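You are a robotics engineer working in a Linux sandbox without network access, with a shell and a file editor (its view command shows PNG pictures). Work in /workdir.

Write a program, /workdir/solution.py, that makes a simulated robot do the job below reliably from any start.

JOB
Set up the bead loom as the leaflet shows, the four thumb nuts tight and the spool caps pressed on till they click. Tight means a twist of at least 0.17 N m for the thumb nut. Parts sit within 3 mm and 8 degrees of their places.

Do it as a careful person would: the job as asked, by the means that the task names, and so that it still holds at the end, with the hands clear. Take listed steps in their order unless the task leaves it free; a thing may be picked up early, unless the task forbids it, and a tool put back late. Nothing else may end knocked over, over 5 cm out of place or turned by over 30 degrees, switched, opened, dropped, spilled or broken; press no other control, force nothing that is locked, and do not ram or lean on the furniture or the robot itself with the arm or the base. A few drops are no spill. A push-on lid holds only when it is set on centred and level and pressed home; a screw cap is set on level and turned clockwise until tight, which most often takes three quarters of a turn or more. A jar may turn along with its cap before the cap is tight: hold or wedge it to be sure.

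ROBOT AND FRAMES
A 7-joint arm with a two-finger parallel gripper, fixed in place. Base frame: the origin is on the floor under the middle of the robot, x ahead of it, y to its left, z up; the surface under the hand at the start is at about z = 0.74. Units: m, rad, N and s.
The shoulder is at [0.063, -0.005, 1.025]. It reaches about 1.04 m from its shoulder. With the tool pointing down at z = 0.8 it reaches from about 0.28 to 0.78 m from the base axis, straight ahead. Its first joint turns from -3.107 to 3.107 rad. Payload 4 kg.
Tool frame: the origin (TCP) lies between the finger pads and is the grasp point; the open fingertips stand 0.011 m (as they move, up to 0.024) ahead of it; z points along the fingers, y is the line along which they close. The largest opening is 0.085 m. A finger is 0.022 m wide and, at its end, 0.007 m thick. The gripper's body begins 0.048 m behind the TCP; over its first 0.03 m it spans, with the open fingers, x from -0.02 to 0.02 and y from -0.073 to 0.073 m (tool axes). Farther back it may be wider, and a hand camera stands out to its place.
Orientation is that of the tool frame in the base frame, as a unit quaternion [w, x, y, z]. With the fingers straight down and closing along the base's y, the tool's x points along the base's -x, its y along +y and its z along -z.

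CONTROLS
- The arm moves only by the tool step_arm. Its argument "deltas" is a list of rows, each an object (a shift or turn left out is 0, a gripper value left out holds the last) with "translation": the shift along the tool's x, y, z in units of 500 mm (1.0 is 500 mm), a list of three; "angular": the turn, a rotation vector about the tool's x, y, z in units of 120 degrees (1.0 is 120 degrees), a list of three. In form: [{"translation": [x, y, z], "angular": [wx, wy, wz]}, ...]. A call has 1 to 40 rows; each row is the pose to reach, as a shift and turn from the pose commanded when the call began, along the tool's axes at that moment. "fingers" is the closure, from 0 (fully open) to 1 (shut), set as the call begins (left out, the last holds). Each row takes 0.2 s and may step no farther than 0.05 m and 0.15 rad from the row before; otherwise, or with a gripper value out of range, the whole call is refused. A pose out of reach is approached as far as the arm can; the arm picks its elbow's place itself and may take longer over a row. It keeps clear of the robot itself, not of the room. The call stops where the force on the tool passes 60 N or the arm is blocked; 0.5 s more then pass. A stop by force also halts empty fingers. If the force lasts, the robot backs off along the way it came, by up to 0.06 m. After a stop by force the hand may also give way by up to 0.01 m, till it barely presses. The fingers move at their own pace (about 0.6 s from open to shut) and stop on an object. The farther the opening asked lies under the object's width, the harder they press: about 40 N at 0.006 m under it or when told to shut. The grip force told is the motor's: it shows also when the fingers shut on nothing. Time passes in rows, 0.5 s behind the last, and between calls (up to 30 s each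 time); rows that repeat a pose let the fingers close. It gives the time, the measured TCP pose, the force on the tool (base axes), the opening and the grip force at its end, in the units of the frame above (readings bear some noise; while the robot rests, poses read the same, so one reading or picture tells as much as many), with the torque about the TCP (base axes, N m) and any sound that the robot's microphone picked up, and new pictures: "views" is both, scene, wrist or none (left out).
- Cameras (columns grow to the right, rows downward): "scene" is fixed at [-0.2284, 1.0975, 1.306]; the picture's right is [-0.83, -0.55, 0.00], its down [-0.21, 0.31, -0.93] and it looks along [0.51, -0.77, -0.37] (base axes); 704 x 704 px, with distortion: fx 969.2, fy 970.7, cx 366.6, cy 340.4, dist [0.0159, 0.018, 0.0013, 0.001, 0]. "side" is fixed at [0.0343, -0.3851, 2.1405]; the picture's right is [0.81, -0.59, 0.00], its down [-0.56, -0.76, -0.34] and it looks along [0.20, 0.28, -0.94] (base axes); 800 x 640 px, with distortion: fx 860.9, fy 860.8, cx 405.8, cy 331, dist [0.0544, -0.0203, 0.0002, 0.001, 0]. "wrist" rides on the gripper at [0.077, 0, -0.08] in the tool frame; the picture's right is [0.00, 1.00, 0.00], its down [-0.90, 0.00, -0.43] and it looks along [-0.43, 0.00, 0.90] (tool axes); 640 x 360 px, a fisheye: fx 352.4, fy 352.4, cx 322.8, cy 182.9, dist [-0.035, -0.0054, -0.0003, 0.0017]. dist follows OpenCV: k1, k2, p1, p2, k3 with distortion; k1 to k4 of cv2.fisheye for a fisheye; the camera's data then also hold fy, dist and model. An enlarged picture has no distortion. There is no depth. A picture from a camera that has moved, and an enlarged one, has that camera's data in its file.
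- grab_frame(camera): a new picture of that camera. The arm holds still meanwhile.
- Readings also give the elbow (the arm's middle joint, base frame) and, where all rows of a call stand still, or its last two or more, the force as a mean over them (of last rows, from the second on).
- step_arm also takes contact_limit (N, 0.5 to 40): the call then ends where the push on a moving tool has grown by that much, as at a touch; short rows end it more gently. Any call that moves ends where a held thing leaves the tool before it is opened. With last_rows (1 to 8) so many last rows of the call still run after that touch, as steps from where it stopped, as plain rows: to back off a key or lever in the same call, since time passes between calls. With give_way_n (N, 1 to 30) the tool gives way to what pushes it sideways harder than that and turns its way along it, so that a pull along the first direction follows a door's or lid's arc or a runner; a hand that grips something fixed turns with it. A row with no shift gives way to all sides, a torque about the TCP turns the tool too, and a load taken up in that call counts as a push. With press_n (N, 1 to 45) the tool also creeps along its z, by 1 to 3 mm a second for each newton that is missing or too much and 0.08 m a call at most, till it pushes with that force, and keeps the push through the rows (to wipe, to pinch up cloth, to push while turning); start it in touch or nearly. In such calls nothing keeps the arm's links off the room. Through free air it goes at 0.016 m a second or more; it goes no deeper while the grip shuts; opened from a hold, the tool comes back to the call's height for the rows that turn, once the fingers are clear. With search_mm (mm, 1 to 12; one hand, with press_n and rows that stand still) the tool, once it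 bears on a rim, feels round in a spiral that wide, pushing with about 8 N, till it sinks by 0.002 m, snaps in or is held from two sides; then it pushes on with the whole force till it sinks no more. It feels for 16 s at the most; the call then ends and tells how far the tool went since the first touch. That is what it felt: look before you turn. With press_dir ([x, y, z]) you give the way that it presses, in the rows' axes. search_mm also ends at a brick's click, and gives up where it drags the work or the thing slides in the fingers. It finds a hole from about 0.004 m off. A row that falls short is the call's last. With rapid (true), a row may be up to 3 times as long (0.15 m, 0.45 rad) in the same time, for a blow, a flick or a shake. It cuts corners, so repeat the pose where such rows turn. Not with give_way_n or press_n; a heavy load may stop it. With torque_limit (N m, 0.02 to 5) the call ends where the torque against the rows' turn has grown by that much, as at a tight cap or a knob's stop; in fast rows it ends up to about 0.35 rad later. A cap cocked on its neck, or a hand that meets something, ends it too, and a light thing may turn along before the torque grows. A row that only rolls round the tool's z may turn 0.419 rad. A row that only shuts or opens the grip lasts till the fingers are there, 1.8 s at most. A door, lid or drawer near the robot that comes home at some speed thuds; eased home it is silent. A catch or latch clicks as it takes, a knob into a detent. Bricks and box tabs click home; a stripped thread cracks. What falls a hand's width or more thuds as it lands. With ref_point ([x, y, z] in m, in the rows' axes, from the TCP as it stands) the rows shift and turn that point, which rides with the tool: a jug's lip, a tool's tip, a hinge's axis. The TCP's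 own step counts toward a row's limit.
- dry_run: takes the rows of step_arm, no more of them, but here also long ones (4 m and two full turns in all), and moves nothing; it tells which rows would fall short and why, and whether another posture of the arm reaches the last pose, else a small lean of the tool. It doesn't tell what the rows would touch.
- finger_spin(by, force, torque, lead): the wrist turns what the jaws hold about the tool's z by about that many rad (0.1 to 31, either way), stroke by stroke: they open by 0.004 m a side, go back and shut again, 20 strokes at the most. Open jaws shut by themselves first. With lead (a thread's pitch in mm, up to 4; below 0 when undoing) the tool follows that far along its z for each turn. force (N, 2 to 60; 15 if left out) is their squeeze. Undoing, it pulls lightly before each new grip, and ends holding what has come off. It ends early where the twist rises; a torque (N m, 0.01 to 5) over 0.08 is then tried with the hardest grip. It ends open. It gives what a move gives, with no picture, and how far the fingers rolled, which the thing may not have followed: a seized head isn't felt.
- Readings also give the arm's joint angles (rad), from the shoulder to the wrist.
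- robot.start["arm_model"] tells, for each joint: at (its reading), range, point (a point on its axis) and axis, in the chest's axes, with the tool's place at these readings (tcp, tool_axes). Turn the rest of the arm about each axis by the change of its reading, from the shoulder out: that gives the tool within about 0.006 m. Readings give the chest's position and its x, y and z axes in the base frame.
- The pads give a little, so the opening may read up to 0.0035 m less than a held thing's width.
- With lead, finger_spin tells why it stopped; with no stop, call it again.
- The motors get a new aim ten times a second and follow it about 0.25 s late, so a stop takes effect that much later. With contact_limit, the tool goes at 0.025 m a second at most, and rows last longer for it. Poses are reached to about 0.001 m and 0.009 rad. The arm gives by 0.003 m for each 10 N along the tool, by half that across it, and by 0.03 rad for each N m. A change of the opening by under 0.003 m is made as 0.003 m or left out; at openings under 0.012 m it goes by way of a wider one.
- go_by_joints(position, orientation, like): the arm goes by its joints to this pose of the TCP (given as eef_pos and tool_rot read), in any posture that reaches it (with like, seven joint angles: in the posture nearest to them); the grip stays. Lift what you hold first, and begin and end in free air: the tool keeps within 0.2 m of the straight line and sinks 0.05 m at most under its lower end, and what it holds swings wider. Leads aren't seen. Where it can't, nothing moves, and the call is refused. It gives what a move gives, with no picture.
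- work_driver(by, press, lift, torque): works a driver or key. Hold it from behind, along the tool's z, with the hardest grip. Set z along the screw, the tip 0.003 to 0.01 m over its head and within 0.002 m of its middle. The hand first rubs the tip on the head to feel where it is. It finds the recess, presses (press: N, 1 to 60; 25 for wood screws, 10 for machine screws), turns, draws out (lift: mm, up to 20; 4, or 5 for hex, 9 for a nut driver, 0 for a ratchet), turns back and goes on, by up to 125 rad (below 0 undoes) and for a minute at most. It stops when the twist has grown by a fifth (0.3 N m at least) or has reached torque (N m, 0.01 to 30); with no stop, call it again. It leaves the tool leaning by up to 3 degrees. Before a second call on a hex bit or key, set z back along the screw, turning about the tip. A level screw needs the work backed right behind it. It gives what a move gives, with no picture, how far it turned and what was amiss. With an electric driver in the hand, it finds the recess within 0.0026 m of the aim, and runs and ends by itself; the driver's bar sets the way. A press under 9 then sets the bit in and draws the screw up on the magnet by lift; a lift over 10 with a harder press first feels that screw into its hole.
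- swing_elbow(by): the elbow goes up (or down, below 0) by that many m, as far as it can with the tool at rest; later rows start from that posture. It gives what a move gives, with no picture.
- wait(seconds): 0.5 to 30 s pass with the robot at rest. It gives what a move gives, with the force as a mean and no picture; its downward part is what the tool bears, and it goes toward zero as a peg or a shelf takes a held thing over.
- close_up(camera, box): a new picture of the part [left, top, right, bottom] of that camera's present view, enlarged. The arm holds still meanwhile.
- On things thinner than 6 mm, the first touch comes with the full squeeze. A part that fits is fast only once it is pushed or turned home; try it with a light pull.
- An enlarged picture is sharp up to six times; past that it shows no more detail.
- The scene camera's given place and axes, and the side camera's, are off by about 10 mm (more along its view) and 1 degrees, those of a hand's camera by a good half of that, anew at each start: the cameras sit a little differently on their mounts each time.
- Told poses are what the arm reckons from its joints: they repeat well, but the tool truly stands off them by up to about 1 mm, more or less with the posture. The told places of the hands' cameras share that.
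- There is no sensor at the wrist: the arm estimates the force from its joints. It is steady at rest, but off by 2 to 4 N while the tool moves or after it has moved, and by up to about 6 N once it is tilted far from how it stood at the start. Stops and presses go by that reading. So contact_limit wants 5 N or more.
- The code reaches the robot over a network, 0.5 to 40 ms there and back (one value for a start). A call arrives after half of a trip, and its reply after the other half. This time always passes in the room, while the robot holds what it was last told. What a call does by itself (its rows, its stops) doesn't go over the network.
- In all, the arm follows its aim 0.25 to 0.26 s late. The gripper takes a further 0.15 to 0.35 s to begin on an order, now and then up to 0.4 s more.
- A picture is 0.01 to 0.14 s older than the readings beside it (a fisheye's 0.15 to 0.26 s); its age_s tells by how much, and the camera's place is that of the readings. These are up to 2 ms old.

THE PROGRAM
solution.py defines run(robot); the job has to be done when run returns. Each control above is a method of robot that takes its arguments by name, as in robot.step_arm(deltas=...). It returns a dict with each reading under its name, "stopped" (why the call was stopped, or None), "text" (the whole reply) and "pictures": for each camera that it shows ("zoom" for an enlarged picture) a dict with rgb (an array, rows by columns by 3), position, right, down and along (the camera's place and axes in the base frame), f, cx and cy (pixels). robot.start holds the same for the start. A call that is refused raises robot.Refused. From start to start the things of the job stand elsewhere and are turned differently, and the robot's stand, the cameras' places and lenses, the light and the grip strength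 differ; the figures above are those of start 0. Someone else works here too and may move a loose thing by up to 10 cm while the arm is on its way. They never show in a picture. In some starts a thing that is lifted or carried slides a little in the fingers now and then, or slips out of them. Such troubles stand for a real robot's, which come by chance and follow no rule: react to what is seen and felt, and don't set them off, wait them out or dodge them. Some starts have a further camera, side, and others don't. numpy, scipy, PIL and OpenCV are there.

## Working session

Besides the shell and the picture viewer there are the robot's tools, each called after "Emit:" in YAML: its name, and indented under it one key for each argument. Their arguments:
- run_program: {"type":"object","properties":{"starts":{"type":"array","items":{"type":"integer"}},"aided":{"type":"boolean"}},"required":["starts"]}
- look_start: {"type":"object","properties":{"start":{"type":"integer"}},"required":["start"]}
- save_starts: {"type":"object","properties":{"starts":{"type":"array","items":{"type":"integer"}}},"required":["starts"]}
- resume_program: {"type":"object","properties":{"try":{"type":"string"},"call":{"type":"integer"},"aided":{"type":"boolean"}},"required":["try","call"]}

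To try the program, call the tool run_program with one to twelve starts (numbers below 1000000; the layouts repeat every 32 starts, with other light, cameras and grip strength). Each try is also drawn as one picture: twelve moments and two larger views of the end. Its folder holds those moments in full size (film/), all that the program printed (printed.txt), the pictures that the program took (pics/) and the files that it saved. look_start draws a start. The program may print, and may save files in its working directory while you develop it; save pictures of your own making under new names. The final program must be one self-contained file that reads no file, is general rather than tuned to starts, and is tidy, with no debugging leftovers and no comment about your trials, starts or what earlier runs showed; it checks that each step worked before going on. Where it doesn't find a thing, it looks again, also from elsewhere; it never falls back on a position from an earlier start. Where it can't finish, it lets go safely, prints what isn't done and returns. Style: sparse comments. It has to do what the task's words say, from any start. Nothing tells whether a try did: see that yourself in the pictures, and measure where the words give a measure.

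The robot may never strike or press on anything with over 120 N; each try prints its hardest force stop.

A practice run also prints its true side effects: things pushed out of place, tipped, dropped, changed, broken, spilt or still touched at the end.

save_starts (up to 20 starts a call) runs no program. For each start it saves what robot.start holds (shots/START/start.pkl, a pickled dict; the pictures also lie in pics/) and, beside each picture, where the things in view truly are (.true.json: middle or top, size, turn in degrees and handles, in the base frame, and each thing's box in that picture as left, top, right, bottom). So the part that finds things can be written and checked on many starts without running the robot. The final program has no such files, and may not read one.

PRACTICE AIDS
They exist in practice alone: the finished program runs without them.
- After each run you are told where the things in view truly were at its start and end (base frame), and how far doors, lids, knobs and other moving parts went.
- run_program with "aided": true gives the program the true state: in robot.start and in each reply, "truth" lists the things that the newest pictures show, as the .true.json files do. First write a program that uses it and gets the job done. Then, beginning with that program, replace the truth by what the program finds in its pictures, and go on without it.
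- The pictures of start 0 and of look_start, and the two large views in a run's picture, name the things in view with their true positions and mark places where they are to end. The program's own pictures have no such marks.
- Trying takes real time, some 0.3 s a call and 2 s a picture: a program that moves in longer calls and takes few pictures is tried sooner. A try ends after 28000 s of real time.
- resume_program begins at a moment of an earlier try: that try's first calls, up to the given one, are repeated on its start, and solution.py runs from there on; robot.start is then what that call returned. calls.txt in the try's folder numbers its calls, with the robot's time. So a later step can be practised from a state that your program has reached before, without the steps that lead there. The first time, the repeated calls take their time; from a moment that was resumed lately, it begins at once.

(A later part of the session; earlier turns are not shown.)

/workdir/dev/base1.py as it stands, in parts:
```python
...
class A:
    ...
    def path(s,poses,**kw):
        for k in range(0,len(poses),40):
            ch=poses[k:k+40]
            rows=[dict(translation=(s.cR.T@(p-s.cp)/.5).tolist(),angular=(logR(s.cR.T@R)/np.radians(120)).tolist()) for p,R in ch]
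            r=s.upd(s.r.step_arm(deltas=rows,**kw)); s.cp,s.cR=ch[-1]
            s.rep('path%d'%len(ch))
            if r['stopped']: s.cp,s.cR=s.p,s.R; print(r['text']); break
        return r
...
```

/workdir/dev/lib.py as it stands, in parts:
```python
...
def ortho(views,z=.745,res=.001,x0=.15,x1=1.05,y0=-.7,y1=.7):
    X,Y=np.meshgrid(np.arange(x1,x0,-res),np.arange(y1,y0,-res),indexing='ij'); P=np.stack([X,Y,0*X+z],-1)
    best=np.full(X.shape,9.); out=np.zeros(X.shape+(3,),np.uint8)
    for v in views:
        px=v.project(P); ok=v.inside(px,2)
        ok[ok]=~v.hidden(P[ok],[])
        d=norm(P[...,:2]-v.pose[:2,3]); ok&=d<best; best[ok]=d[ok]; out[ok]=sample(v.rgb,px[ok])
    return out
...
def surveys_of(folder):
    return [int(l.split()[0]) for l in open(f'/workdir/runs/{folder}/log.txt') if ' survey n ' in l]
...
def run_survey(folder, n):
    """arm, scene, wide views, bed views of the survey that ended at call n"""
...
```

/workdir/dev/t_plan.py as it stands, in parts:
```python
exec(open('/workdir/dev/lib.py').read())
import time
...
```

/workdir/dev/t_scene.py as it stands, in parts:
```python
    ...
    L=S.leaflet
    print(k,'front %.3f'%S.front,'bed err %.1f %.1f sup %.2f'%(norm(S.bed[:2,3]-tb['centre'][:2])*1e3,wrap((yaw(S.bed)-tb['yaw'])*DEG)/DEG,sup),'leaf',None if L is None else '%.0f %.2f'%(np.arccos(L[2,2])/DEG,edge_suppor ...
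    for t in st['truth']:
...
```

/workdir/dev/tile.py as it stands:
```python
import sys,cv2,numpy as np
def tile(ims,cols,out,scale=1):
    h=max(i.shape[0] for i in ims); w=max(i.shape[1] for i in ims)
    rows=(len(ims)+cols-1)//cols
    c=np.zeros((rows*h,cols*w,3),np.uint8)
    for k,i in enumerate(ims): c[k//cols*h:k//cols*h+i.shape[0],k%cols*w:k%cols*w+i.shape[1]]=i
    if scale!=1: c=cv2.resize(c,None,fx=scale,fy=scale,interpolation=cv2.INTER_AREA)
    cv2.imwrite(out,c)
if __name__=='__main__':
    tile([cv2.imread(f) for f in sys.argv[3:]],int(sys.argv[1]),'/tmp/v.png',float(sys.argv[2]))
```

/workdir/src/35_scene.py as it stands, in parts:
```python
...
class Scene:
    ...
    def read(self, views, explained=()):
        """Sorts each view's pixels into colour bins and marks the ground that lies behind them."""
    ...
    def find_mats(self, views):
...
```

View /tmp/v.png

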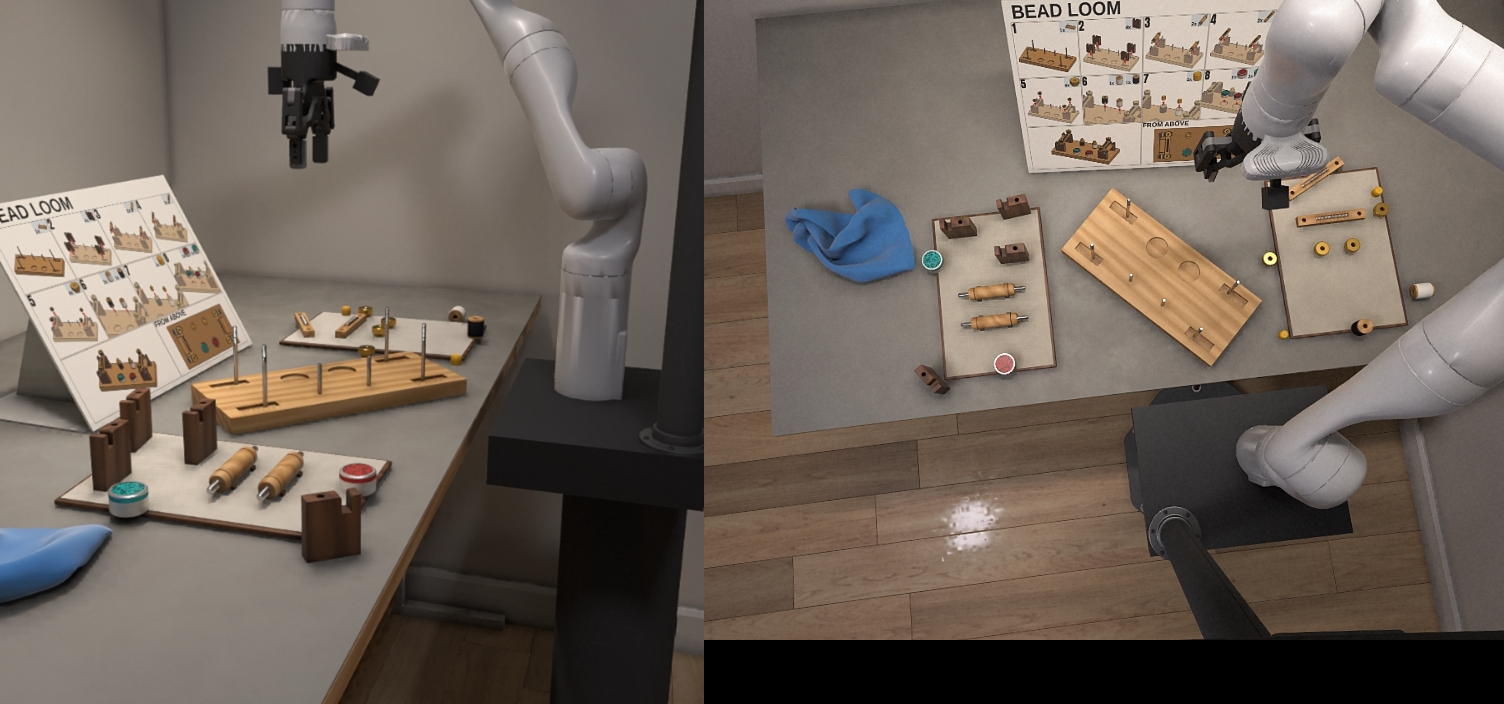

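```bash
cd /workdir; cat dev/lib.py | head -70; python3 - <<'E'
import json,glob,numpy as np,cv2
d=json.load(open('runs/047_start127/pics/000_side.json'));print(d)
def ray(d,u,v):
    K=np.array([[d['f'],0,d['cx']],[0,d.get('fy',d['f']),d['cy']],[0,0,1]])
    x,y=cv2.undistortPoints(np.array([[[u,v]]],float),K,np.array(d['dist']))[0,0]
    return np.array(d['right'])*x+np.array(d['down'])*y+np.array(d['along'])
for u,v in((696,430),(734,625)):
    r=ray(d,u,v);p=np.array(d['position']);print(p-r*p[2]/r[2])
E
ls runs/047_start127/pics | grep json | sort -n | tail -3
```

```text
import sys,glob,pickle,os
sys.path.insert(0,'/workdir/dev')
exec(compile(''.join(open(f).read() for f in sorted(glob.glob('/workdir/src/*.py'))),'src','exec'))
from tile import tile
def start(k): return pickle.load(open(f'/workdir/shots/{k}/start.pkl','rb'))
def draw(view,shape,pose,im=None,col=(0,255,0),others=(),reach=.5):
    im=view.rgb[...,::-1].copy() if im is None else im
    m=match_edges(view,shape,pose,reach*MM,others)
    if m is None: return im
    for p,n,c,o in zip(m['pixels'],m['normals'],m['clear'],m['offsets']):
        t=n[::-1]*[1,-1]*1.5
        good=c>.5 and abs(o)<max(.35*MM,m['pixel'])
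        cv2.line(im,tuple(((p-t)*16).astype(int).tolist()),tuple(((p+t)*16).astype(int).tolist()),col if good else (0,0,255),1,cv2.LINE_AA,4)
    return im
class Rig:
    def __init__(s): s.fix=np.eye(4); s.mount=np.eye(4)
    @property
    def eye(s): return s.mount@s.fix
def survey(k):
    f=sorted(glob.glob(f'/workdir/runs/*_start{k}/survey.pkl'))[-1]
    d=pickle.load(open(f,'rb')); rig=Rig(); views=[]
    for s in d['shots']:
        v=View(dict(s['pic'],rgb=cv2.imdecode(s['png'],1)),rig); v.tag=s['tag']; v.truth=s['truth']; v.hand=hand_shape(s['opening']); v.told_tool=s['tool']; views.append(v)
    m=np.mean([inv(v.told_tool)@v.told for v in views],0); u,_,w=np.linalg.svd(m[:3,:3]); rig.mount=frame(m[:3,3],u@w)
    return rig,views,d['start']
def ortho(views,z=.745,res=.001,x0=.15,x1=1.05,y0=-.7,y1=.7):
    X,Y=np.meshgrid(np.arange(x1,x0,-res),np.arange(y1,y0,-res),indexing='ij'); P=np.stack([X,Y,0*X+z],-1)
    best=np.full(X.shape,9.); out=np.zeros(X.shape+(3,),np.uint8)
    for v in views:
        px=v.project(P); ok=v.inside(px,2)
        ok[ok]=~v.hidden(P[ok],[])
        d=norm(P[...,:2]-v.pose[:2,3]); ok&=d<best; best[ok]=d[ok]; out[ok]=sample(v.rgb,px[ok])
    return out
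def calibrated(k):
    rig,views,st=survey(k); rig.fix,P=pickle.load(open('/workdir/dev/cal.pkl','rb'))[k]
    return rig,views,st,P
def kind_of(n): return next(k for k in KINDS if all(w in n.split() for w in k.name.split()))
def load_scene(k):
    rig,views,st=survey(k); d=pickle.load(open(f'/workdir/dev/scene{k}.pkl','rb')); rig.fix=d['fix']
    S=Scene(views[:2]); S.__dict__.update(d['scene']); S.mats=[(mat_shape(w),p) for w,p in d['mats']]
    S.loose=[Thing(kind_of(n),p) for n,p in d['loose']]
    return rig,views,st,S
def crops(views,place,things,r=.045,size=250,others=()):
    out=[]
    for v in views:
        c=v.project(place); h=r*v.f/apply(inv(v.pose),place)[2]; s=size/(2*h)
        im=cv2.warpAffine(v.rgb[...,::-1],np.array([[s,0,size/2-s*c[0]],[0,s,size/2-s*c[1]]]),(size,size),flags=cv2.INTER_CUBIC)
        for t in things:
            m=match_edges(v,t.shape,t.pose,.5*MM,others)
            if m is None: continue
            for p,cl,o in zip((m['pixels']-c)*s+size/2,m['clear'],m['offsets']):
                cv2.circle(im,tuple(p.round().astype(int).tolist()),0,(0,255,0) if cl>.5 and abs(o)<max(.35*MM,m['pixel']) else (0,0,255),-1)
        out.append(im)
    while len(out)<6: out.append(np.zeros((size,size,3),np.uint8))
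    return np.hstack(out[:6])
import json, zlib, re
def surveys_of(folder):
    return [int(l.split()[0]) for l in open(f'/workdir/runs/{folder}/log.txt') if ' survey n ' in l]
def run_state(folder, n):
    d = pickle.loads(zlib.decompress(open(f'/workdir/runs/{folder}/state{n:04d}.pkl', 'rb').read())); K = {k.name: k for k in KINDS}
    kin = Kinematics.__new__(Kinematics); kin.__dict__ = d['kin']
    arm = Arm.__new__(Arm); arm.__dict__ = dict(d['arm'], kinematics=kin)
    s = Scene.__new__(Scene); s.__dict__ = dict(d['scene'], evidence=evidence_table(), mats=[], loose=[Thing(K[n], p) for n, p in d['loose']], fitted=[(K[n], p) for n, p in d['fitted']])
    for t, v in zip(s.loose, d['sups']): t.support = v
    return arm, s
@functools.cache
def shot_files(folder):
    calls = [int(l.split()[0]) for l in open(f'/workdir/runs/{folder}/calls.txt') if l.split()[-1] == 'close_up']
    files = sorted(glob.glob(f'/workdir/runs/{folder}/pics/*_zoom.json'), key=lambda f: int(os.path.basename(f).split('_')[0]))
    return dict(zip(calls, [f[:-5] for f in files]))
{'position': [0.1343, 0.2598, 1.8173], 'right': [-0.1125, -0.9937, 0.0], 'down': [-0.9824, 0.1112, -0.15], 'along': [0.149, -0.0169, -0.9887], 'f': 599.0, 'cx': 405.8, 'cy': 331.0, 'fy': 598.9, 'dist': [0.0544, -0.0203, 0.0002, 0.001, 0], 'model': 'radial', 'age_s': 0.048}
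[ 0.01785891 -0.58951625  0.        ]
[-0.52031633 -0.5880968   0.        ]
1715_zoom.json
1717_zoom.json
1719_zoom.json
```

```bash
cd /workdir; python3 - <<'E'
import json,glob,numpy as np,cv2,os
ims=[]
for k in range(32):
    d=json.load(open(f'shots/{k}/pics/000_scene.json'))
    t=json.load(open(f'shots/{k}/pics/000_scene.true.json'))
    s=os.path.exists(f'shots/{k}/pics/000_side.json')
    print(k,np.round(d['position'],2),np.round(d['along'],2),round(d['f']),s and np.round(json.load(open(f'shots/{k}/pics/000_side.json'))['position'],2))
    im=cv2.resize(cv2.imread(f'shots/{k}/pics/000_scene.png'),(400,400),interpolation=cv2.INTER_AREA)
    cv2.putText(im,str(k),(5,25),0,.9,(0,255,255),2);ims.append(im)
for n in (0,1):
    cv2.imwrite(f'/tmp/sc{n}.jpg',np.vstack([np.hstack(ims[16*n+4*r:16*n+4*r+4]) for r in range(4)]))
E
```

```text
0 [-0.23  1.1   1.31] [ 0.51 -0.77 -0.37] 969 [ 0.03 -0.39  2.14]
1 [-0.21  0.65  1.18] [ 0.71 -0.6  -0.36] 749 [ 0.02 -0.1   2.18]
2 [-0.17  0.65  1.15] [ 0.68 -0.66 -0.32] 808 [ 0.25 -0.15  1.87]
3 [-0.14 -0.5   1.27] [ 0.71  0.52 -0.47] 761 [0.16 0.21 1.8 ]
4 [0.21 1.29 1.19] [ 0.29 -0.92 -0.26] 969 [0.16 0.04 1.79]
5 [0.29 0.97 1.29] [ 0.24 -0.84 -0.48] 750 [0.13 0.07 1.79]
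6 [-0.13  0.97  1.37] [ 0.48 -0.76 -0.44] 969 [ 0.16 -0.35  1.77]
7 [-0.09  1.25  1.13] [ 0.48 -0.85 -0.21] 969 [0.49 0.14 1.86]
8 [-0.06  1.17  1.15] [ 0.39 -0.89 -0.22] 929 [ 0.15 -0.04  1.83]
9 [-0.44  1.05  1.29] [ 0.67 -0.68 -0.31] 969 [ 0.25 -0.23  1.85]
10 [-0.04  1.12  1.39] [ 0.37 -0.81 -0.45] 969 [ 0.21 -0.28  1.84]
11 [-0.19  0.74  1.16] [ 0.71 -0.62 -0.33] 774 [ 0.21 -0.07  1.85]
12 [-0.16  1.14  1.27] [ 0.52 -0.78 -0.34] 969 [ 0.1  -0.03  2.19]
13 [0.01 0.82 1.18] [ 0.55 -0.75 -0.37] 682 [0.73 0.17 1.81]
14 [-0.31  1.58  1.32] [ 0.46 -0.84 -0.27] 969 [0.72 0.2  1.8 ]
15 [0.12 0.77 1.32] [ 0.46 -0.72 -0.52] 861 [ 0.4  -0.12  2.24]
16 [-0.03  1.21  1.36] [ 0.3  -0.86 -0.41] 969 [ 0.1  -0.28  1.83]
17 [-0.05  0.87  1.17] [ 0.53 -0.75 -0.38] 782 [ 0.03 -0.11  2.17]
18 [-0.06  1.09  1.24] [ 0.4  -0.85 -0.33] 969 [ 0.25 -0.36  1.84]
19 [0.   0.97 1.19] [ 0.44 -0.81 -0.4 ] 793 [ 0.15 -0.06  1.86]
20 [-0.06  0.94  1.29] [ 0.53 -0.69 -0.49] 750 [0.46 0.29 2.25]
21 [-0.09  0.75  1.07] [ 0.67 -0.71 -0.19] 739 [ 0.21 -0.32  1.81]
22 [-0.21  0.78  1.19] [ 0.65 -0.67 -0.35] 783 [ 0.01 -0.03  2.2 ]
23 [-0.13  0.79  1.26] [ 0.59 -0.66 -0.46] 752 [0.85 0.13 2.12]
24 [-0.15  0.66  1.28] [ 0.56 -0.68 -0.47] 859 [ 0.13 -0.3   1.81]
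25 [-0.04  0.82  1.19] [ 0.5  -0.79 -0.36] 940 [ 0.33 -0.3   2.22]
26 [-0.27  1.    1.18] [ 0.63 -0.74 -0.25] 969 [ 0.31 -0.    1.88]
27 [-0.1   0.85  1.1 ] [ 0.69 -0.67 -0.26] 746 [ 0.21 -0.1   1.82]
28 [-0.17  0.75  1.31] [ 0.59 -0.64 -0.49] 892 [0.66 0.04 1.84]
29 [-0.1   1.1   1.11] [ 0.45 -0.87 -0.18] 969 [ 0.58 -0.08  1.85]
30 [-0.06  0.72  1.3 ] [ 0.59 -0.61 -0.52] 842 [ 0.39 -0.04  2.21]
31 [-0.01  1.3   1.27] [ 0.28 -0.9  -0.34] 969 [0.15 0.14 1.83]
```

View /tmp/sc0.jpg

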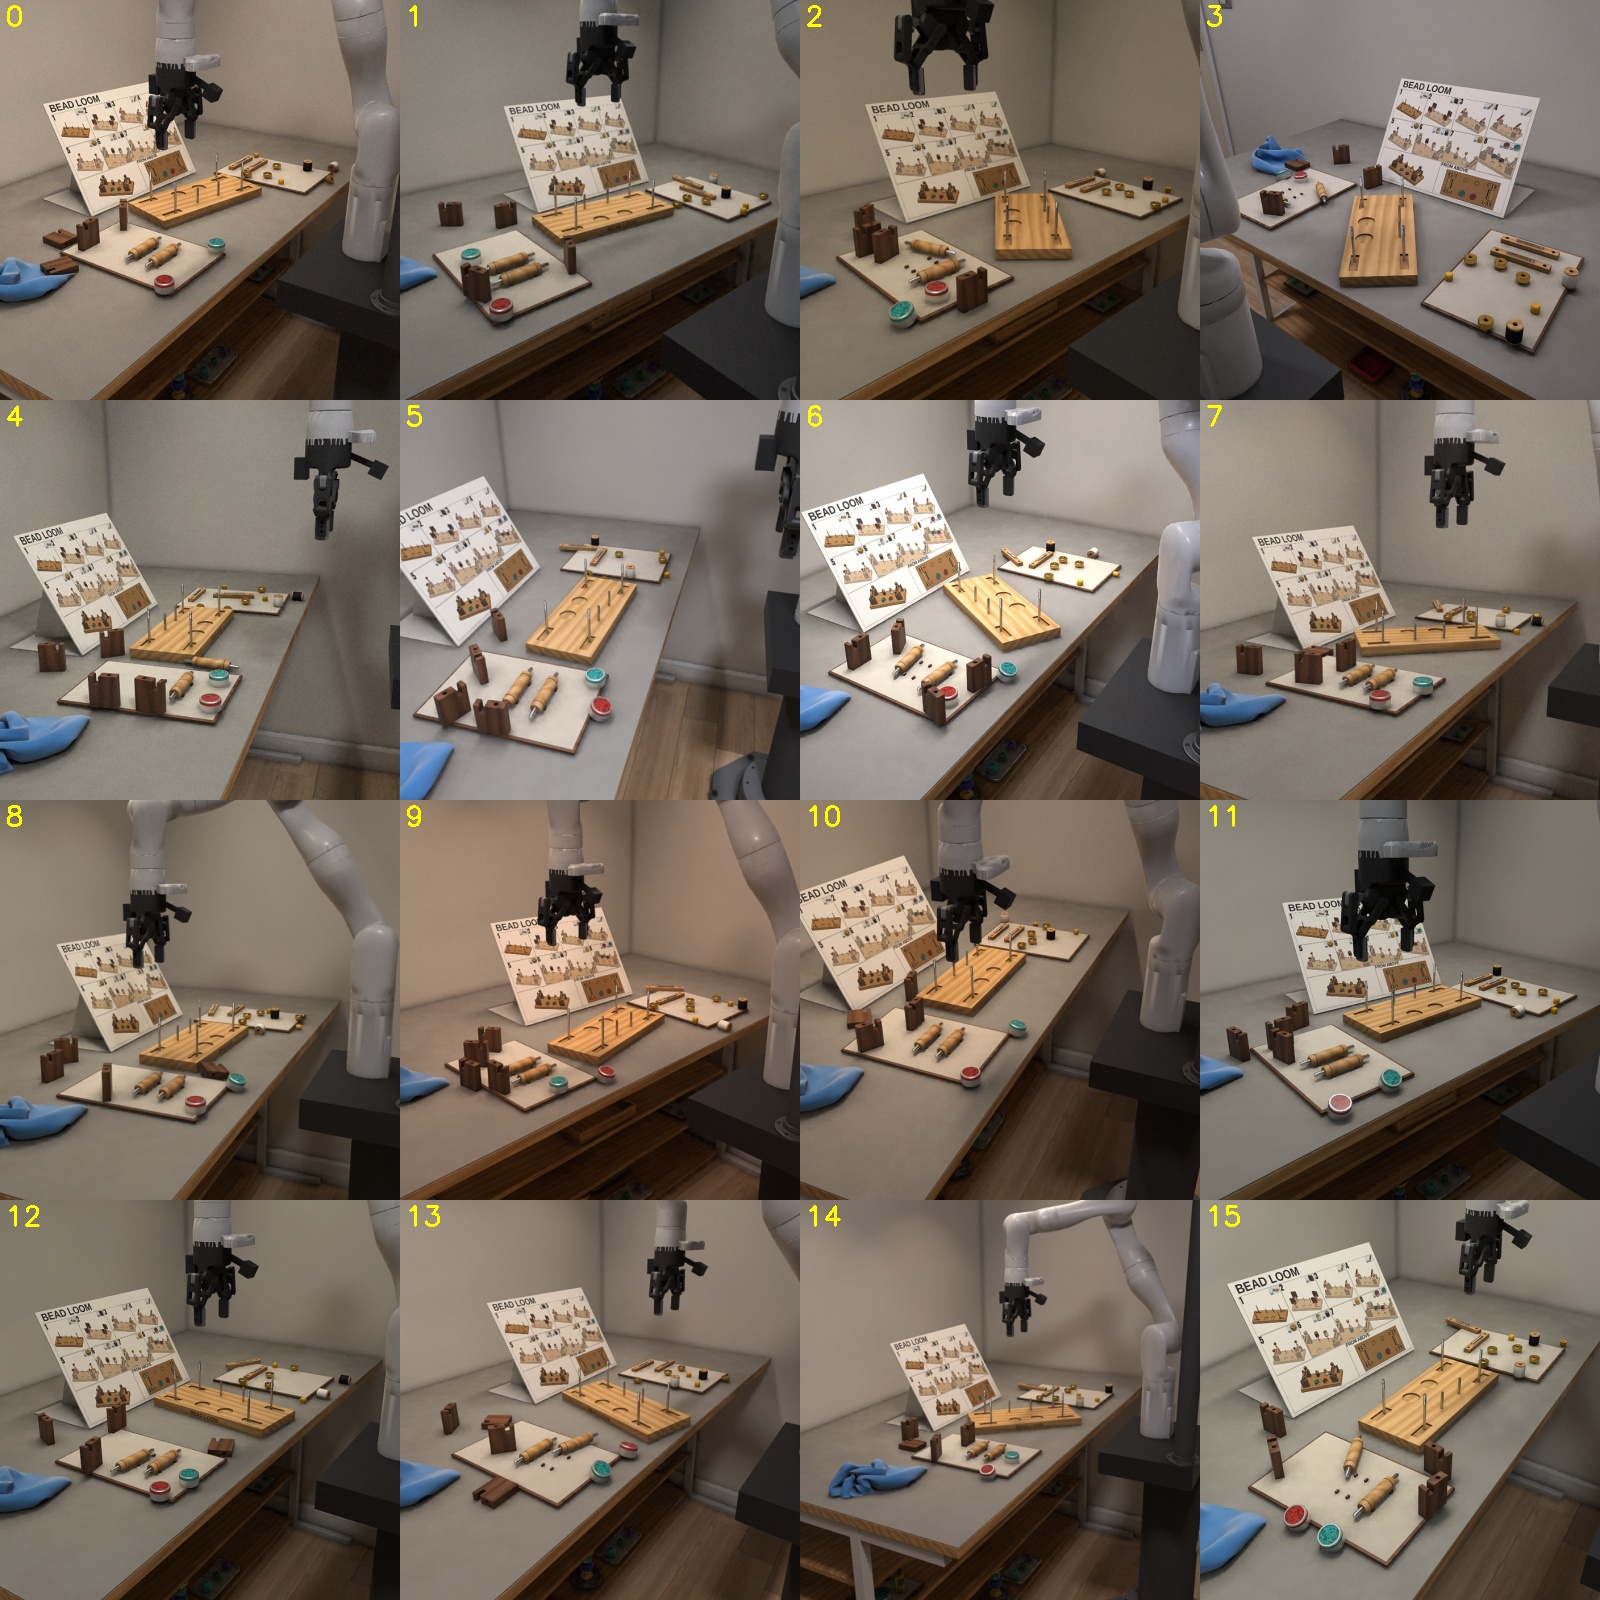

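View /tmp/sc1.jpg

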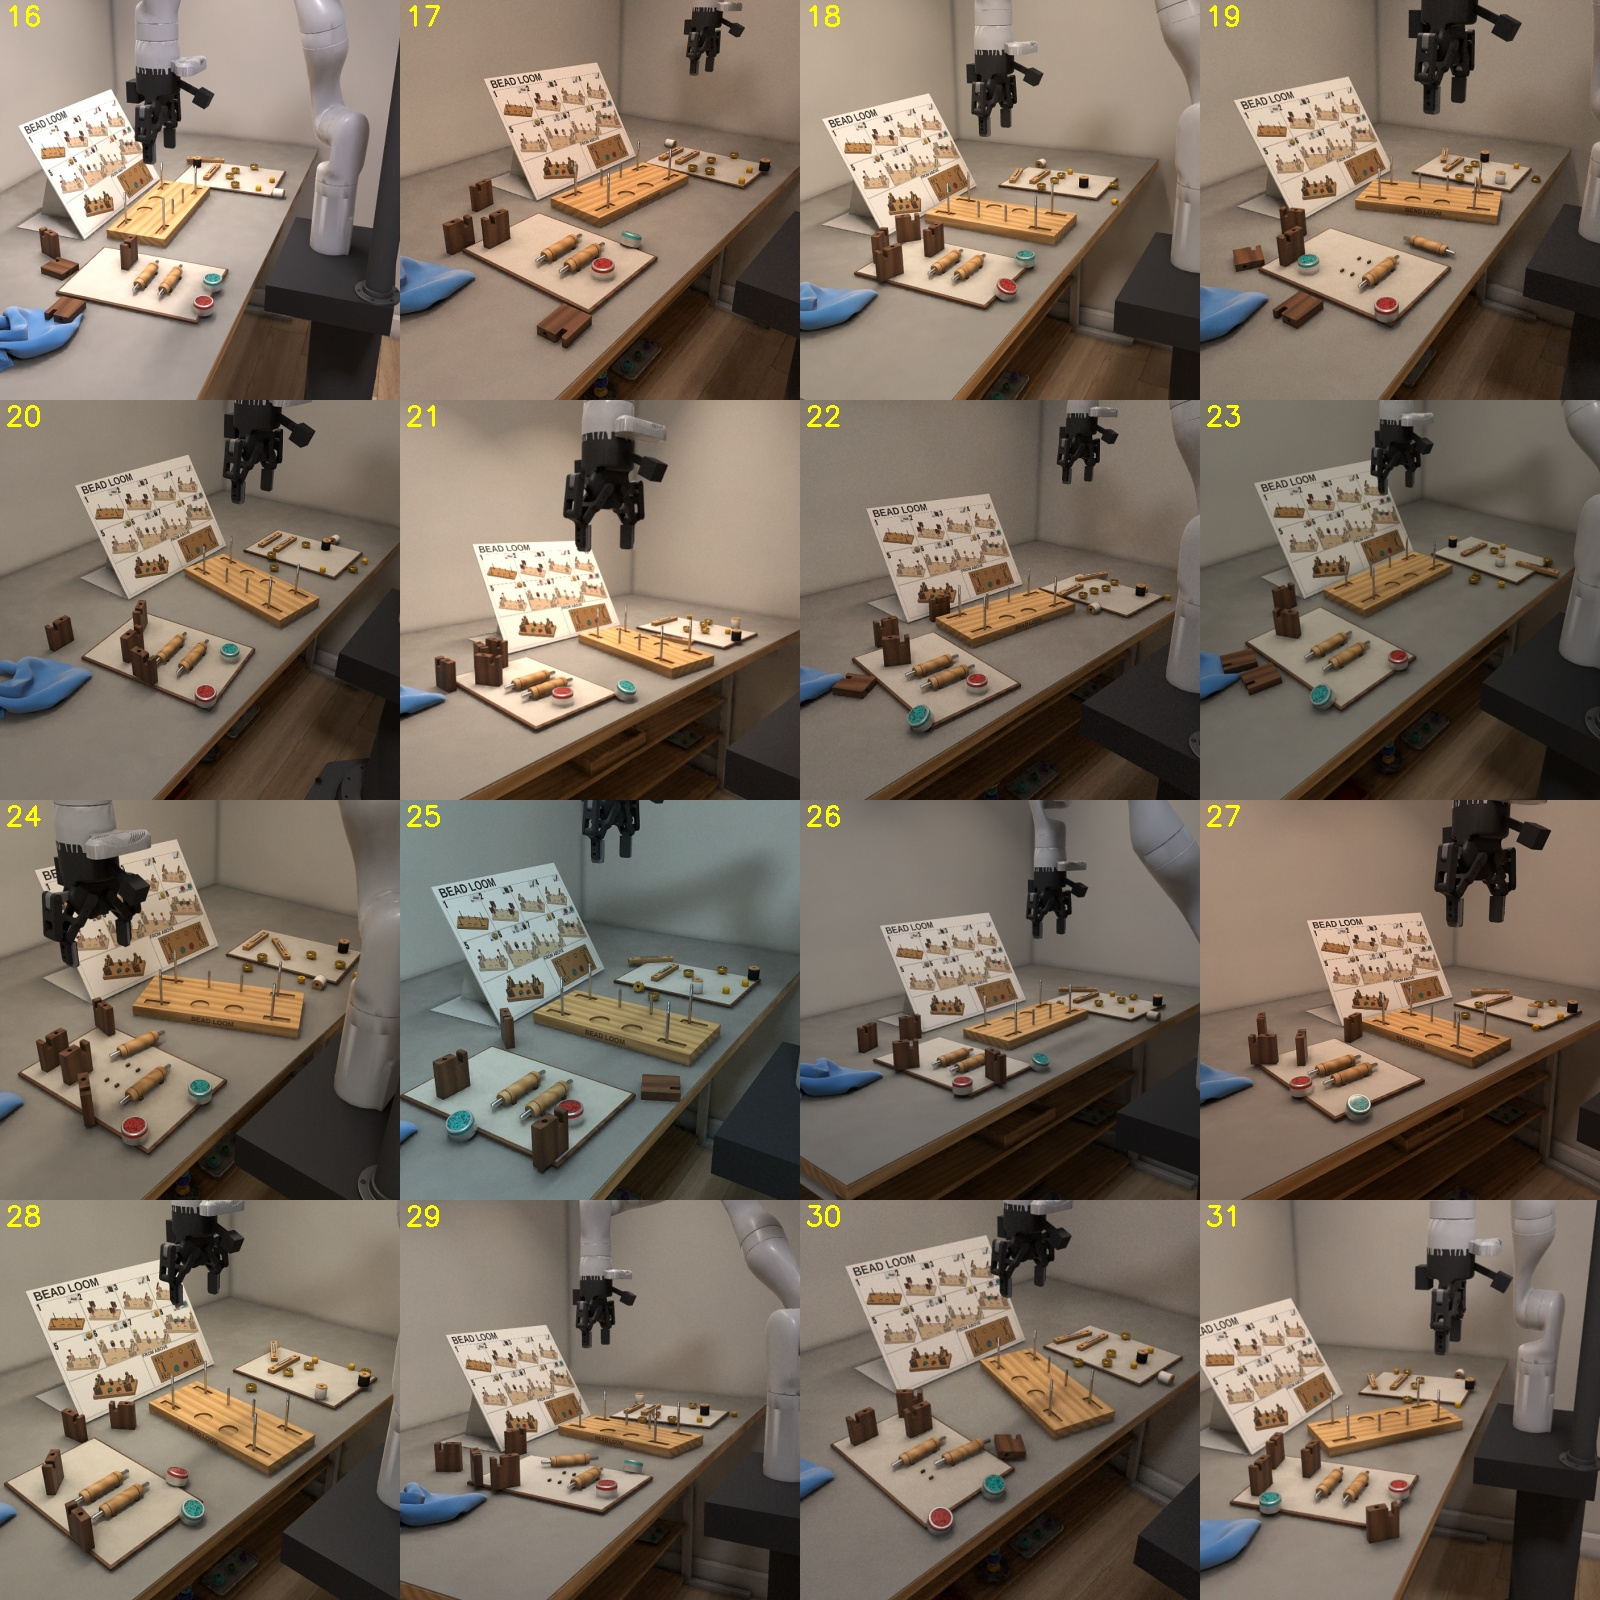

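```bash
cd /workdir; sed -n 70,100p dev/lib.py; sed -n 1,262p src/35_scene.py
```

```text
    return dict(zip(calls, [f[:-5] for f in files]))
def run_view(folder, n, arm, opening=0.085):
    base = shot_files(folder)[n]
    v = View(dict(json.load(open(base + '.json')), rgb=cv2.imread(base + '.png')[..., ::-1].copy()), arm); v.hand = hand_shape(opening); v.n = n
    return v
def run_survey(folder, n):
    """arm, scene, wide views, bed views of the survey that ended at call n"""
    arm, s = run_state(folder, n)
    calls = [(int(l.split()[0]), l.split()[-1]) for l in open(f'/workdir/runs/{folder}/calls.txt') if l[0].isdigit()]
    shots = [c for c, name in calls if name == 'close_up' and c <= n]
    pairs = []
    while len(shots) > 1 and shots[-1] - shots[-2] == 1 and len(pairs) < 36: pairs = shots[-2:] + pairs; shots = shots[:-2]
    views = [run_view(folder, c, arm) for c in pairs]
    while abs(views[0].pose[2, 3] - views[10].pose[2, 3]) > .004: views = views[1:]
    return arm, s, views[:24], views[24:]


# ---------------------------------------------------------------- finding the things

TABLE = 0.74
CELL, CORNER, CELLS = 2 * MM, np.array([0.1, -0.8]), (500, 800)
BIN_LOW, BIN_STEP, BIN_COUNT = np.array([-2.3, -1.2, -0.8]), np.array([0.1, 0.02, 0.03]), (33, 115, 76)
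UNSEEN, PLAIN, RIM, BED = range(4)
LEAST_SUPPORT, FAIR_SUPPORT, GOOD_SUPPORT = 0.42, 0.5, 0.6


@functools.cache
def evidence_table():
    """For each ground and colour bin: how much the bin speaks for each colour against that ground (-1 to 1)."""
    bins = np.indices(BIN_COUNT).reshape(3, -1).T * BIN_STEP + BIN_LOW
    fits = np.zeros((len(bins), len(COLOURS)), np.float32)
    for k, modes in enumerate(TINTS.values()):
        for mode in modes:
            fits[:, k] = np.maximum(fits[:, k], np.exp(-0.5 * norm((bins - mode[:3]) / mode[3:]) ** 2))
    table = np.zeros((4, *fits.shape), np.float16)
    for ground, colour in ((PLAIN, 'plain'), (RIM, 'walnut'), (BED, 'wood')):
        behind = np.maximum(fits[:, 0], fits[:, COLOURS.index(colour)])
        table[ground, :, :-1] = np.log((fits[:, :-1] + 0.03) / (behind[:, None] + 0.05)) / 3
        table[ground, :, 0] = 2 * behind ** 0.25 - 1
    return table


def tones(rgb):
    logs = np.log(rgb.astype(np.float32) + 12)
    return logs @ np.array([[1 / 3, 1, 0], [1 / 3, -1, 1], [1 / 3, 0, -1]], np.float32)


def commonest_tone(views):
    pixels = np.vstack([tones(cv2.resize(view.rgb, (64, 64), interpolation=cv2.INTER_AREA)).reshape(-1, 3) for view in views])
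    pixels = pixels[pixels[:, 0] > np.median(pixels[:, 0]) - 0.5]
    counts, *ticks = np.histogram2d(pixels[:, 1], pixels[:, 2], 160, [[-0.4, 0.4]] * 2)
    peak = np.unravel_index(ndimage.gaussian_filter(counts, 2).argmax(), counts.shape)
    hue = np.array([ticks[0][peak[0]], ticks[1][peak[1]]])
    return np.median(pixels[norm(pixels[:, 1:] - hue) < 0.02], 0).astype(np.float32)


def cells_of(points):
    cells = np.rint((points[..., :2] - CORNER) / CELL).astype(np.intp)
    return np.clip(cells[..., 0], 0, CELLS[0] - 1), np.clip(cells[..., 1], 0, CELLS[1] - 1)


def stamp(image, points, value):
    """Raises the map to the value within the points' outline."""
    corners = cv2.convexHull(np.rint((points[:, 1::-1] - CORNER[::-1]) / CELL * 16).astype(np.int32))
    mask = cv2.fillConvexPoly(np.zeros(CELLS, np.uint8), corners, 1, cv2.LINE_8, 4) > 0
    image[mask] = np.maximum(image[mask], value[mask] if np.ndim(value) else value)


def overhead(views, z, image_of, fewest=1):
    """The mean over the views of something in their pixels, as a map at that height."""
    sums = np.zeros((*CELLS, 2), np.float32)
    for view in views:
        seen = (view.ground > 0).astype(np.float32)
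        sums += cv2.warpPerspective(cv2.merge([image_of(view) * seen, seen]), view.plane(CORNER, TABLE + z * MM),
                                    CELLS[::-1], flags=cv2.INTER_LINEAR | cv2.WARP_INVERSE_MAP)
    return sums[..., 0] / np.maximum(sums[..., 1], fewest)


def search_map(image, boxes, yaws):
    """For each cell, the best match of a pattern of weighted boxes (mm) over the yaws, and that yaw."""
    half = int(np.hypot(np.abs(boxes)[:, :2].max(), np.abs(boxes)[:, 2:4].max()) * MM / CELL) + 1
    offsets = (np.indices((2 * half + 1,) * 2).T.swapaxes(0, 1) - half) * CELL / MM
    best, best_yaw = np.full(CELLS, -np.inf, np.float32), np.zeros(CELLS)
    for yaw in yaws:
        x, y = np.moveaxis(offsets @ turn(EZ * yaw)[:2, :2], -1, 0)
        pattern = np.zeros(x.shape, np.float32)
        for x0, x1, y0, y1, weight in boxes:
            pattern[(x >= x0) & (x <= x1) & (y >= y0) & (y <= y1)] = weight
        match = cv2.filter2D(image, -1, pattern / pattern.clip(0).sum(), borderType=cv2.BORDER_CONSTANT)
        best_yaw[match > best] = yaw
        best = np.maximum(best, match)
    return best, best_yaw


def peaks(match, yaws, count, apart, least):
    found, match = [], match.copy()
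    while len(found) < count and match.max() > least:
        row, column = np.unravel_index(match.argmax(), CELLS)
        found.append((frame([*(CORNER + CELL * np.array([row, column])), TABLE], turn(EZ * yaws[row, column])), match.max()))
        cv2.circle(match, (int(column), int(row)), int(apart / CELL), -9.0, -1)
    return found


def about(x, y):
    return -x / 2, x / 2, -y / 2, y / 2


class Kind:
    """A sort of part: how its colour shows in maps (height, length, width), the attitudes that it can rest in,
    and the turns (in half turns) that keep its rough outline."""

    def __init__(self, name, shape, count, colour, prints, attitudes, flips=()):
        self.name, self.shape, self.count, self.prints = name, shape, count, prints
        self.colour = COLOURS.index(colour)
        self.attitudes = [turn(np.array([x, y, 0]) * DEG) for x, y in attitudes]
        self.flips = [np.eye(4)] + [frame(rot=turn(flip * np.pi)) for flip in flips]
        self.turned = not shape.boxes


UP, OVER, FLAT, ASIDE = (0, 0), (180, 0), (90, 0), (0, 90)
CHEEK = Kind('cheek', cheek_shape(), 4, 'walnut', [(40, 52, 18), (14, 60, 52)], [UP, FLAT, ASIDE], [EX, EY, EZ])
ROLLER = Kind('roller', roller_shape(), 2, 'wood', [(16, 80, 22)], [ASIDE])
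BRIDGE = Kind('bridge', bridge_shape(), 2, 'wood', [(14, 122, 18)], [UP, FLAT, ASIDE, OVER, (145, 0), (-145, 0)], [EX])
NUT = Kind('thumb nut', nut_shape(), 4, 'brass', [(15, 22, 22)], [UP, OVER, (0, 64), (0, -64), ASIDE, (0, -90)])
BLACK_SPOOL = Kind('black spool', spool_shape('black'), 1, 'black', [(17, 26, 26)], [UP, ASIDE])
WHITE_SPOOL = Kind('white spool', spool_shape('pale'), 1, 'wood', [(37, 24, 24), (15, 36, 36)], [UP, ASIDE])
CAP = Kind('spool cap', cap_shape(), 2, 'yellow', [(13, 14, 14)], [UP, ASIDE], [EX * k / 4 for k in range(1, 8)])
TEAL_TIN = Kind('teal tin', tin_shape('teal'), 1, 'teal', [(26, 32, 32)], [UP, ASIDE], [EX])
RED_TIN = Kind('red tin', tin_shape('red'), 1, 'red', [(26, 32, 32)], [UP, ASIDE], [EX])
LARGE_KINDS, SMALL_KINDS = [CHEEK, ROLLER, BRIDGE, TEAL_TIN, RED_TIN], [NUT, BLACK_SPOOL, WHITE_SPOOL, CAP]
KINDS = LARGE_KINDS + SMALL_KINDS
TWINS = {BLACK_SPOOL: WHITE_SPOOL, WHITE_SPOOL: BLACK_SPOOL, TEAL_TIN: RED_TIN, RED_TIN: TEAL_TIN}
BED_SHAPE, LEAFLET_SHAPE = bed_shape(), leaflet_shape()
ON_TABLE = looseness([0.03, 0.03, 1.5 * MM], [0.003, 0.003, 0.2])


class Thing:
    def __init__(self, kind, pose):
        self.kind, self.shape, self.pose = kind, kind.shape, pose
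        self.merit = self.colours = self.edges = self.support = 0.0

    @property
    def place(self):
        return self.pose[:3, 3]


class Held(Thing):
    """A part between the fingers; its pose is in the tool frame."""

    def __init__(self, kind, pose, width):
        super().__init__(kind, pose)
        self.width = width


class Scene:
    """Where everything is: the table's front edge, the bed, the mats, the leaflet, the loose and the fitted parts."""

    def __init__(self, views):
        self.evidence, self.random = evidence_table(), np.random.default_rng(1)
        self.tone = commonest_tone(views)
        self.grounds = np.full(CELLS, PLAIN, np.uint8)
        self.floor, self.cloth, self.clutter = np.zeros((3, *CELLS), np.float32)
        self.bed = self.leaflet = None
        self.front, self.mats, self.loose, self.fitted = 0.0, [], [], []

    @property
    def things(self):
        return self.loose + [Thing(kind, self.bed @ pose) for kind, pose in self.fitted]

    def solids(self, near=None, without=None):
        things = [thing for thing in self.things if thing is not without and (near is None or norm(thing.place - near) < 0.2)]
        return [(thing.shape, thing.pose) for thing in things] + [(BED_SHAPE, self.bed)] * (self.bed is not None)

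    def on_bed(self, place, margin=5 * MM):
        return bool((np.abs(apply(inv(self.bed), place)) < BED_SHAPE.high + margin)[:2].all())

    def read(self, views, explained=()):
        """Sorts each view's pixels into colour bins and marks the ground that lies behind them."""
        for view in views:
            if view.bins is None:
                rgb = cv2.GaussianBlur(view.rgb, (0, 0), 0.8)
                tone = tones(rgb) - self.tone
                tone[rgb.min(-1) > 243] = (0.9, 0, 0)
                bins = np.rint((tone - BIN_LOW) / BIN_STEP).astype(np.int32)
                view.bins = np.ravel_multi_index(np.moveaxis(bins, -1, 0), BIN_COUNT, mode='clip').astype(np.int32)
            view.ground = cv2.warpPerspective(self.grounds, view.plane(CORNER, TABLE + 4 * MM), tuple(view.size), flags=cv2.INTER_NEAREST)
            if self.bed is not None:
                view.cover(BED_SHAPE, self.bed, BED, 2 * MM)
            if self.leaflet is not None:
                view.cover(LEAFLET_SHAPE, self.leaflet, UNSEEN)
            view.cover(view.hand, view.tool, UNSEEN, 2.5 * MM)
            for thing in explained:
                view.cover(thing.shape, thing.pose, UNSEEN, 1.0 * MM)

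    def colour_map(self, views, z, colour):
        return overhead(views, z, lambda view: self.evidence[view.ground, view.bins, colour])

    def find_table(self, views):
        self.grounds[:] = PLAIN
        self.read(views)
        plain = self.colour_map(views, 0, COLOURS.index('plain')) > 0.3
        row = 20 + int(np.argmax(np.convolve(plain[:, 150:-150].mean(1), np.repeat([1, -1], 10), 'same')[20:200]))
        gain = np.cumsum(plain[row + 4:row + 20].mean(0) - 0.5)
        first, last = np.argmin(gain[:CELLS[1] // 2]), CELLS[1] // 2 + np.argmax(gain[CELLS[1] // 2:])
        self.front = CORNER[0] + row * CELL
        self.grounds[:] = UNSEEN
        self.grounds[row + 1:, first + 3:last - 3] = PLAIN

    def find_bed(self, views):
        """The bed's rough pose, perhaps half a turn off."""
        self.bed = None
        self.read(views)
        wood = self.colour_map(views, BED_TOP, COLOURS.index('wood'))
        pattern = [(*about(370, 180), -1), (*about(340, 150), 1)]
        found = peaks(*search_map(wood, pattern, np.arange(0, np.pi, 4 * DEG)), 1, 0.1, 0.15)
        return found[0][0] if found else None

    def settle_bed(self, pose, views):
        """Calibrates the camera on the bed and tells its two long sides apart."""
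        marks = apply(pose, BED_SHAPE.patches[:, :3])
        views = [view for view in views if view.inside(view.project(marks)).mean() > 0.15]
        self.read(views)
        outlines = [copy.copy(view) for view in views]
        for view in outlines:
            wood = (self.evidence[PLAIN, view.bins, COLOURS.index('wood')] > 0.1).astype(np.uint8)
            view.rgb = cv2.merge([cv2.medianBlur(60 + 100 * wood, 9)] * 3)
        pose = calibrate(bed_board(6.0, 0.0).done(), pose, outlines, [30, 30, 20, 20, 14, 14, 10, 10, 7, 7, 5, 3], ON_TABLE)
        pose = calibrate(BED_SHAPE, pose, views, [3, 3, 2, 2, 1.5], ON_TABLE)
        pose = max((pose, pose @ frame(rot=turn(EZ * np.pi))), key=lambda p: edge_support(BED_SHAPE, p, views)[0])
        self.bed = calibrate(BED_SHAPE, frame([*pose[:2, 3], TABLE], pose[:3, :3]), views, [1.5, 1, 1, 0.6, 0.6, 0.4, 0.4], ON_TABLE)
        return edge_support(BED_SHAPE, self.bed, views)[0] > 0.45

    def follow_bed(self, poses, views, reaches):
        """Fits the bed, with what is on it, from each of the poses. True if the best fit convinces."""
        found = []
        for pose in poses:
            others = [(kind.shape, pose @ seat) for kind, seat in self.fitted] + [(thing.shape, thing.pose) for thing in self.loose]
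            pose = fit(BED_SHAPE, pose, views, reaches, looseness([8 * MM, 8 * MM, MM], [0.002, 0.002, 0.05]), others)
            found.append((edge_support(BED_SHAPE, pose, views, others)[0], pose))
        support, pose = max(found, key=lambda pair: pair[0])
        if support > 0.45:
            self.bed = pose
        return support > 0.45

    def find_leaflet(self, views):
        self.leaflet = None
        self.read(views)
        light = overhead(views, 2, lambda view: np.clip(tones(view.rgb)[..., 0] - self.tone[0], -0.2, 0.4))
        light[:int((self.front + 0.15 - CORNER[0]) / CELL)] = 0
        y = LEAFLET_WIDTH / 2
        pattern = [(-10, 10, -y - 14, y + 14, -0.85), (1, 10, -y, y, 1)]
        for pose, _ in peaks(*search_map(light, pattern, np.arange(-30, 31, 1.5) * DEG), 1, 0.1, 0.1):
            pose = pose @ frame(2 * MM * EZ, turn(EY * LEAFLET_LEAN))
            prior = looseness([0.02, 0.03, MM], [0.002, 0.05, 0.05], turn(EZ * np.arctan2(pose[1, 0], pose[0, 0])))
            self.leaflet = fit(LEAFLET_SHAPE, pose, views, [20, 20, 14, 10, 7, 4, 2, 1], prior)

    def find_mats(self, views):
        self.mats = []
        self.floor[:] = 0
        self.grounds[self.grounds == RIM] = PLAIN
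        self.read(views)
        rims = np.maximum(self.colour_map(views, 7, COLOURS.index('walnut')), -0.5) + 0.5
        for width in MAT_WIDTHS:
            pattern = [(*about(MAT_LENGTH + 1, width + 1), 1), (*about(MAT_LENGTH - 10, width - 10), 0)]
            shape = mat_shape(width)
            for pose, _ in peaks(*search_map(rims, pattern, np.arange(0, np.pi, 2 * DEG)), 2, 0.2, 0.3):
                pose = fit(shape, pose, views, [4, 3, 2, 1], ON_TABLE, [(BED_SHAPE, self.bed)])
                self.mats.append((edge_support(shape, pose, views)[0], shape, pose))
        self.mats.sort(key=lambda mat: -mat[0])
        self.mats = [(shape, pose) for k, (support, shape, pose) in enumerate(self.mats)
                     if support > 0.3 and all(norm(pose[:3, 3] - better[2][:3, 3]) > 0.15 for better in self.mats[:k])]
        for shape, pose in self.mats:
            stamp(self.floor, apply(pose, shape.hulls[0]), MAT_TOP * MM)
        inside = self.floor > 0
        rim = ndimage.binary_dilation(inside, iterations=2) & ~ndimage.binary_erosion(inside, iterations=5)
        self.grounds[rim & (self.grounds == PLAIN)] = RIM
```

```bash
cd /workdir; cat > /tmp/w.py <<'E'
exec(open('/workdir/dev/lib.py').read())
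out=[]
for f in ['047_start127','047_start117','047_start118','047_start125']:
    arm,s,wide,near=run_survey(f,surveys_of(f)[0])
    s.find_mats(wide)
    print(f,'front %.3f'%s.front,[np.round(p[:2,3],3) for _,p in s.mats],np.round(s.leaflet[:2,3],3))
    o=ortho(wide,.74,.003,0.05,1.35,-1.05,1.05)
    for y in np.arange(-1,1.01,.2): cv2.putText(o,'%.1f'%y,(int((1.05-y)/.003)-10,425),0,.35,(255,0,0),1)
    out.append(o[...,::-1])
cv2.imwrite('/tmp/o.jpg',np.vstack([np.hstack(out[:2]),np.hstack(out[2:])]))
E
python3 /tmp/w.py
```

```text
047_start127 front 0.190 [array([ 0.4  , -0.185]), array([0.4 , 0.44])] [0.607 0.146]
047_start117 front 0.340 [array([0.548, 0.284]), array([ 0.55 , -0.335])] [ 0.757 -0.012]
047_start118 front 0.242 [array([0.433, 0.338]), array([ 0.45 , -0.287])] [0.667 0.029]
047_start125 front 0.240 [array([ 0.456, -0.388]), array([0.441, 0.243])] [ 0.667 -0.071]
```

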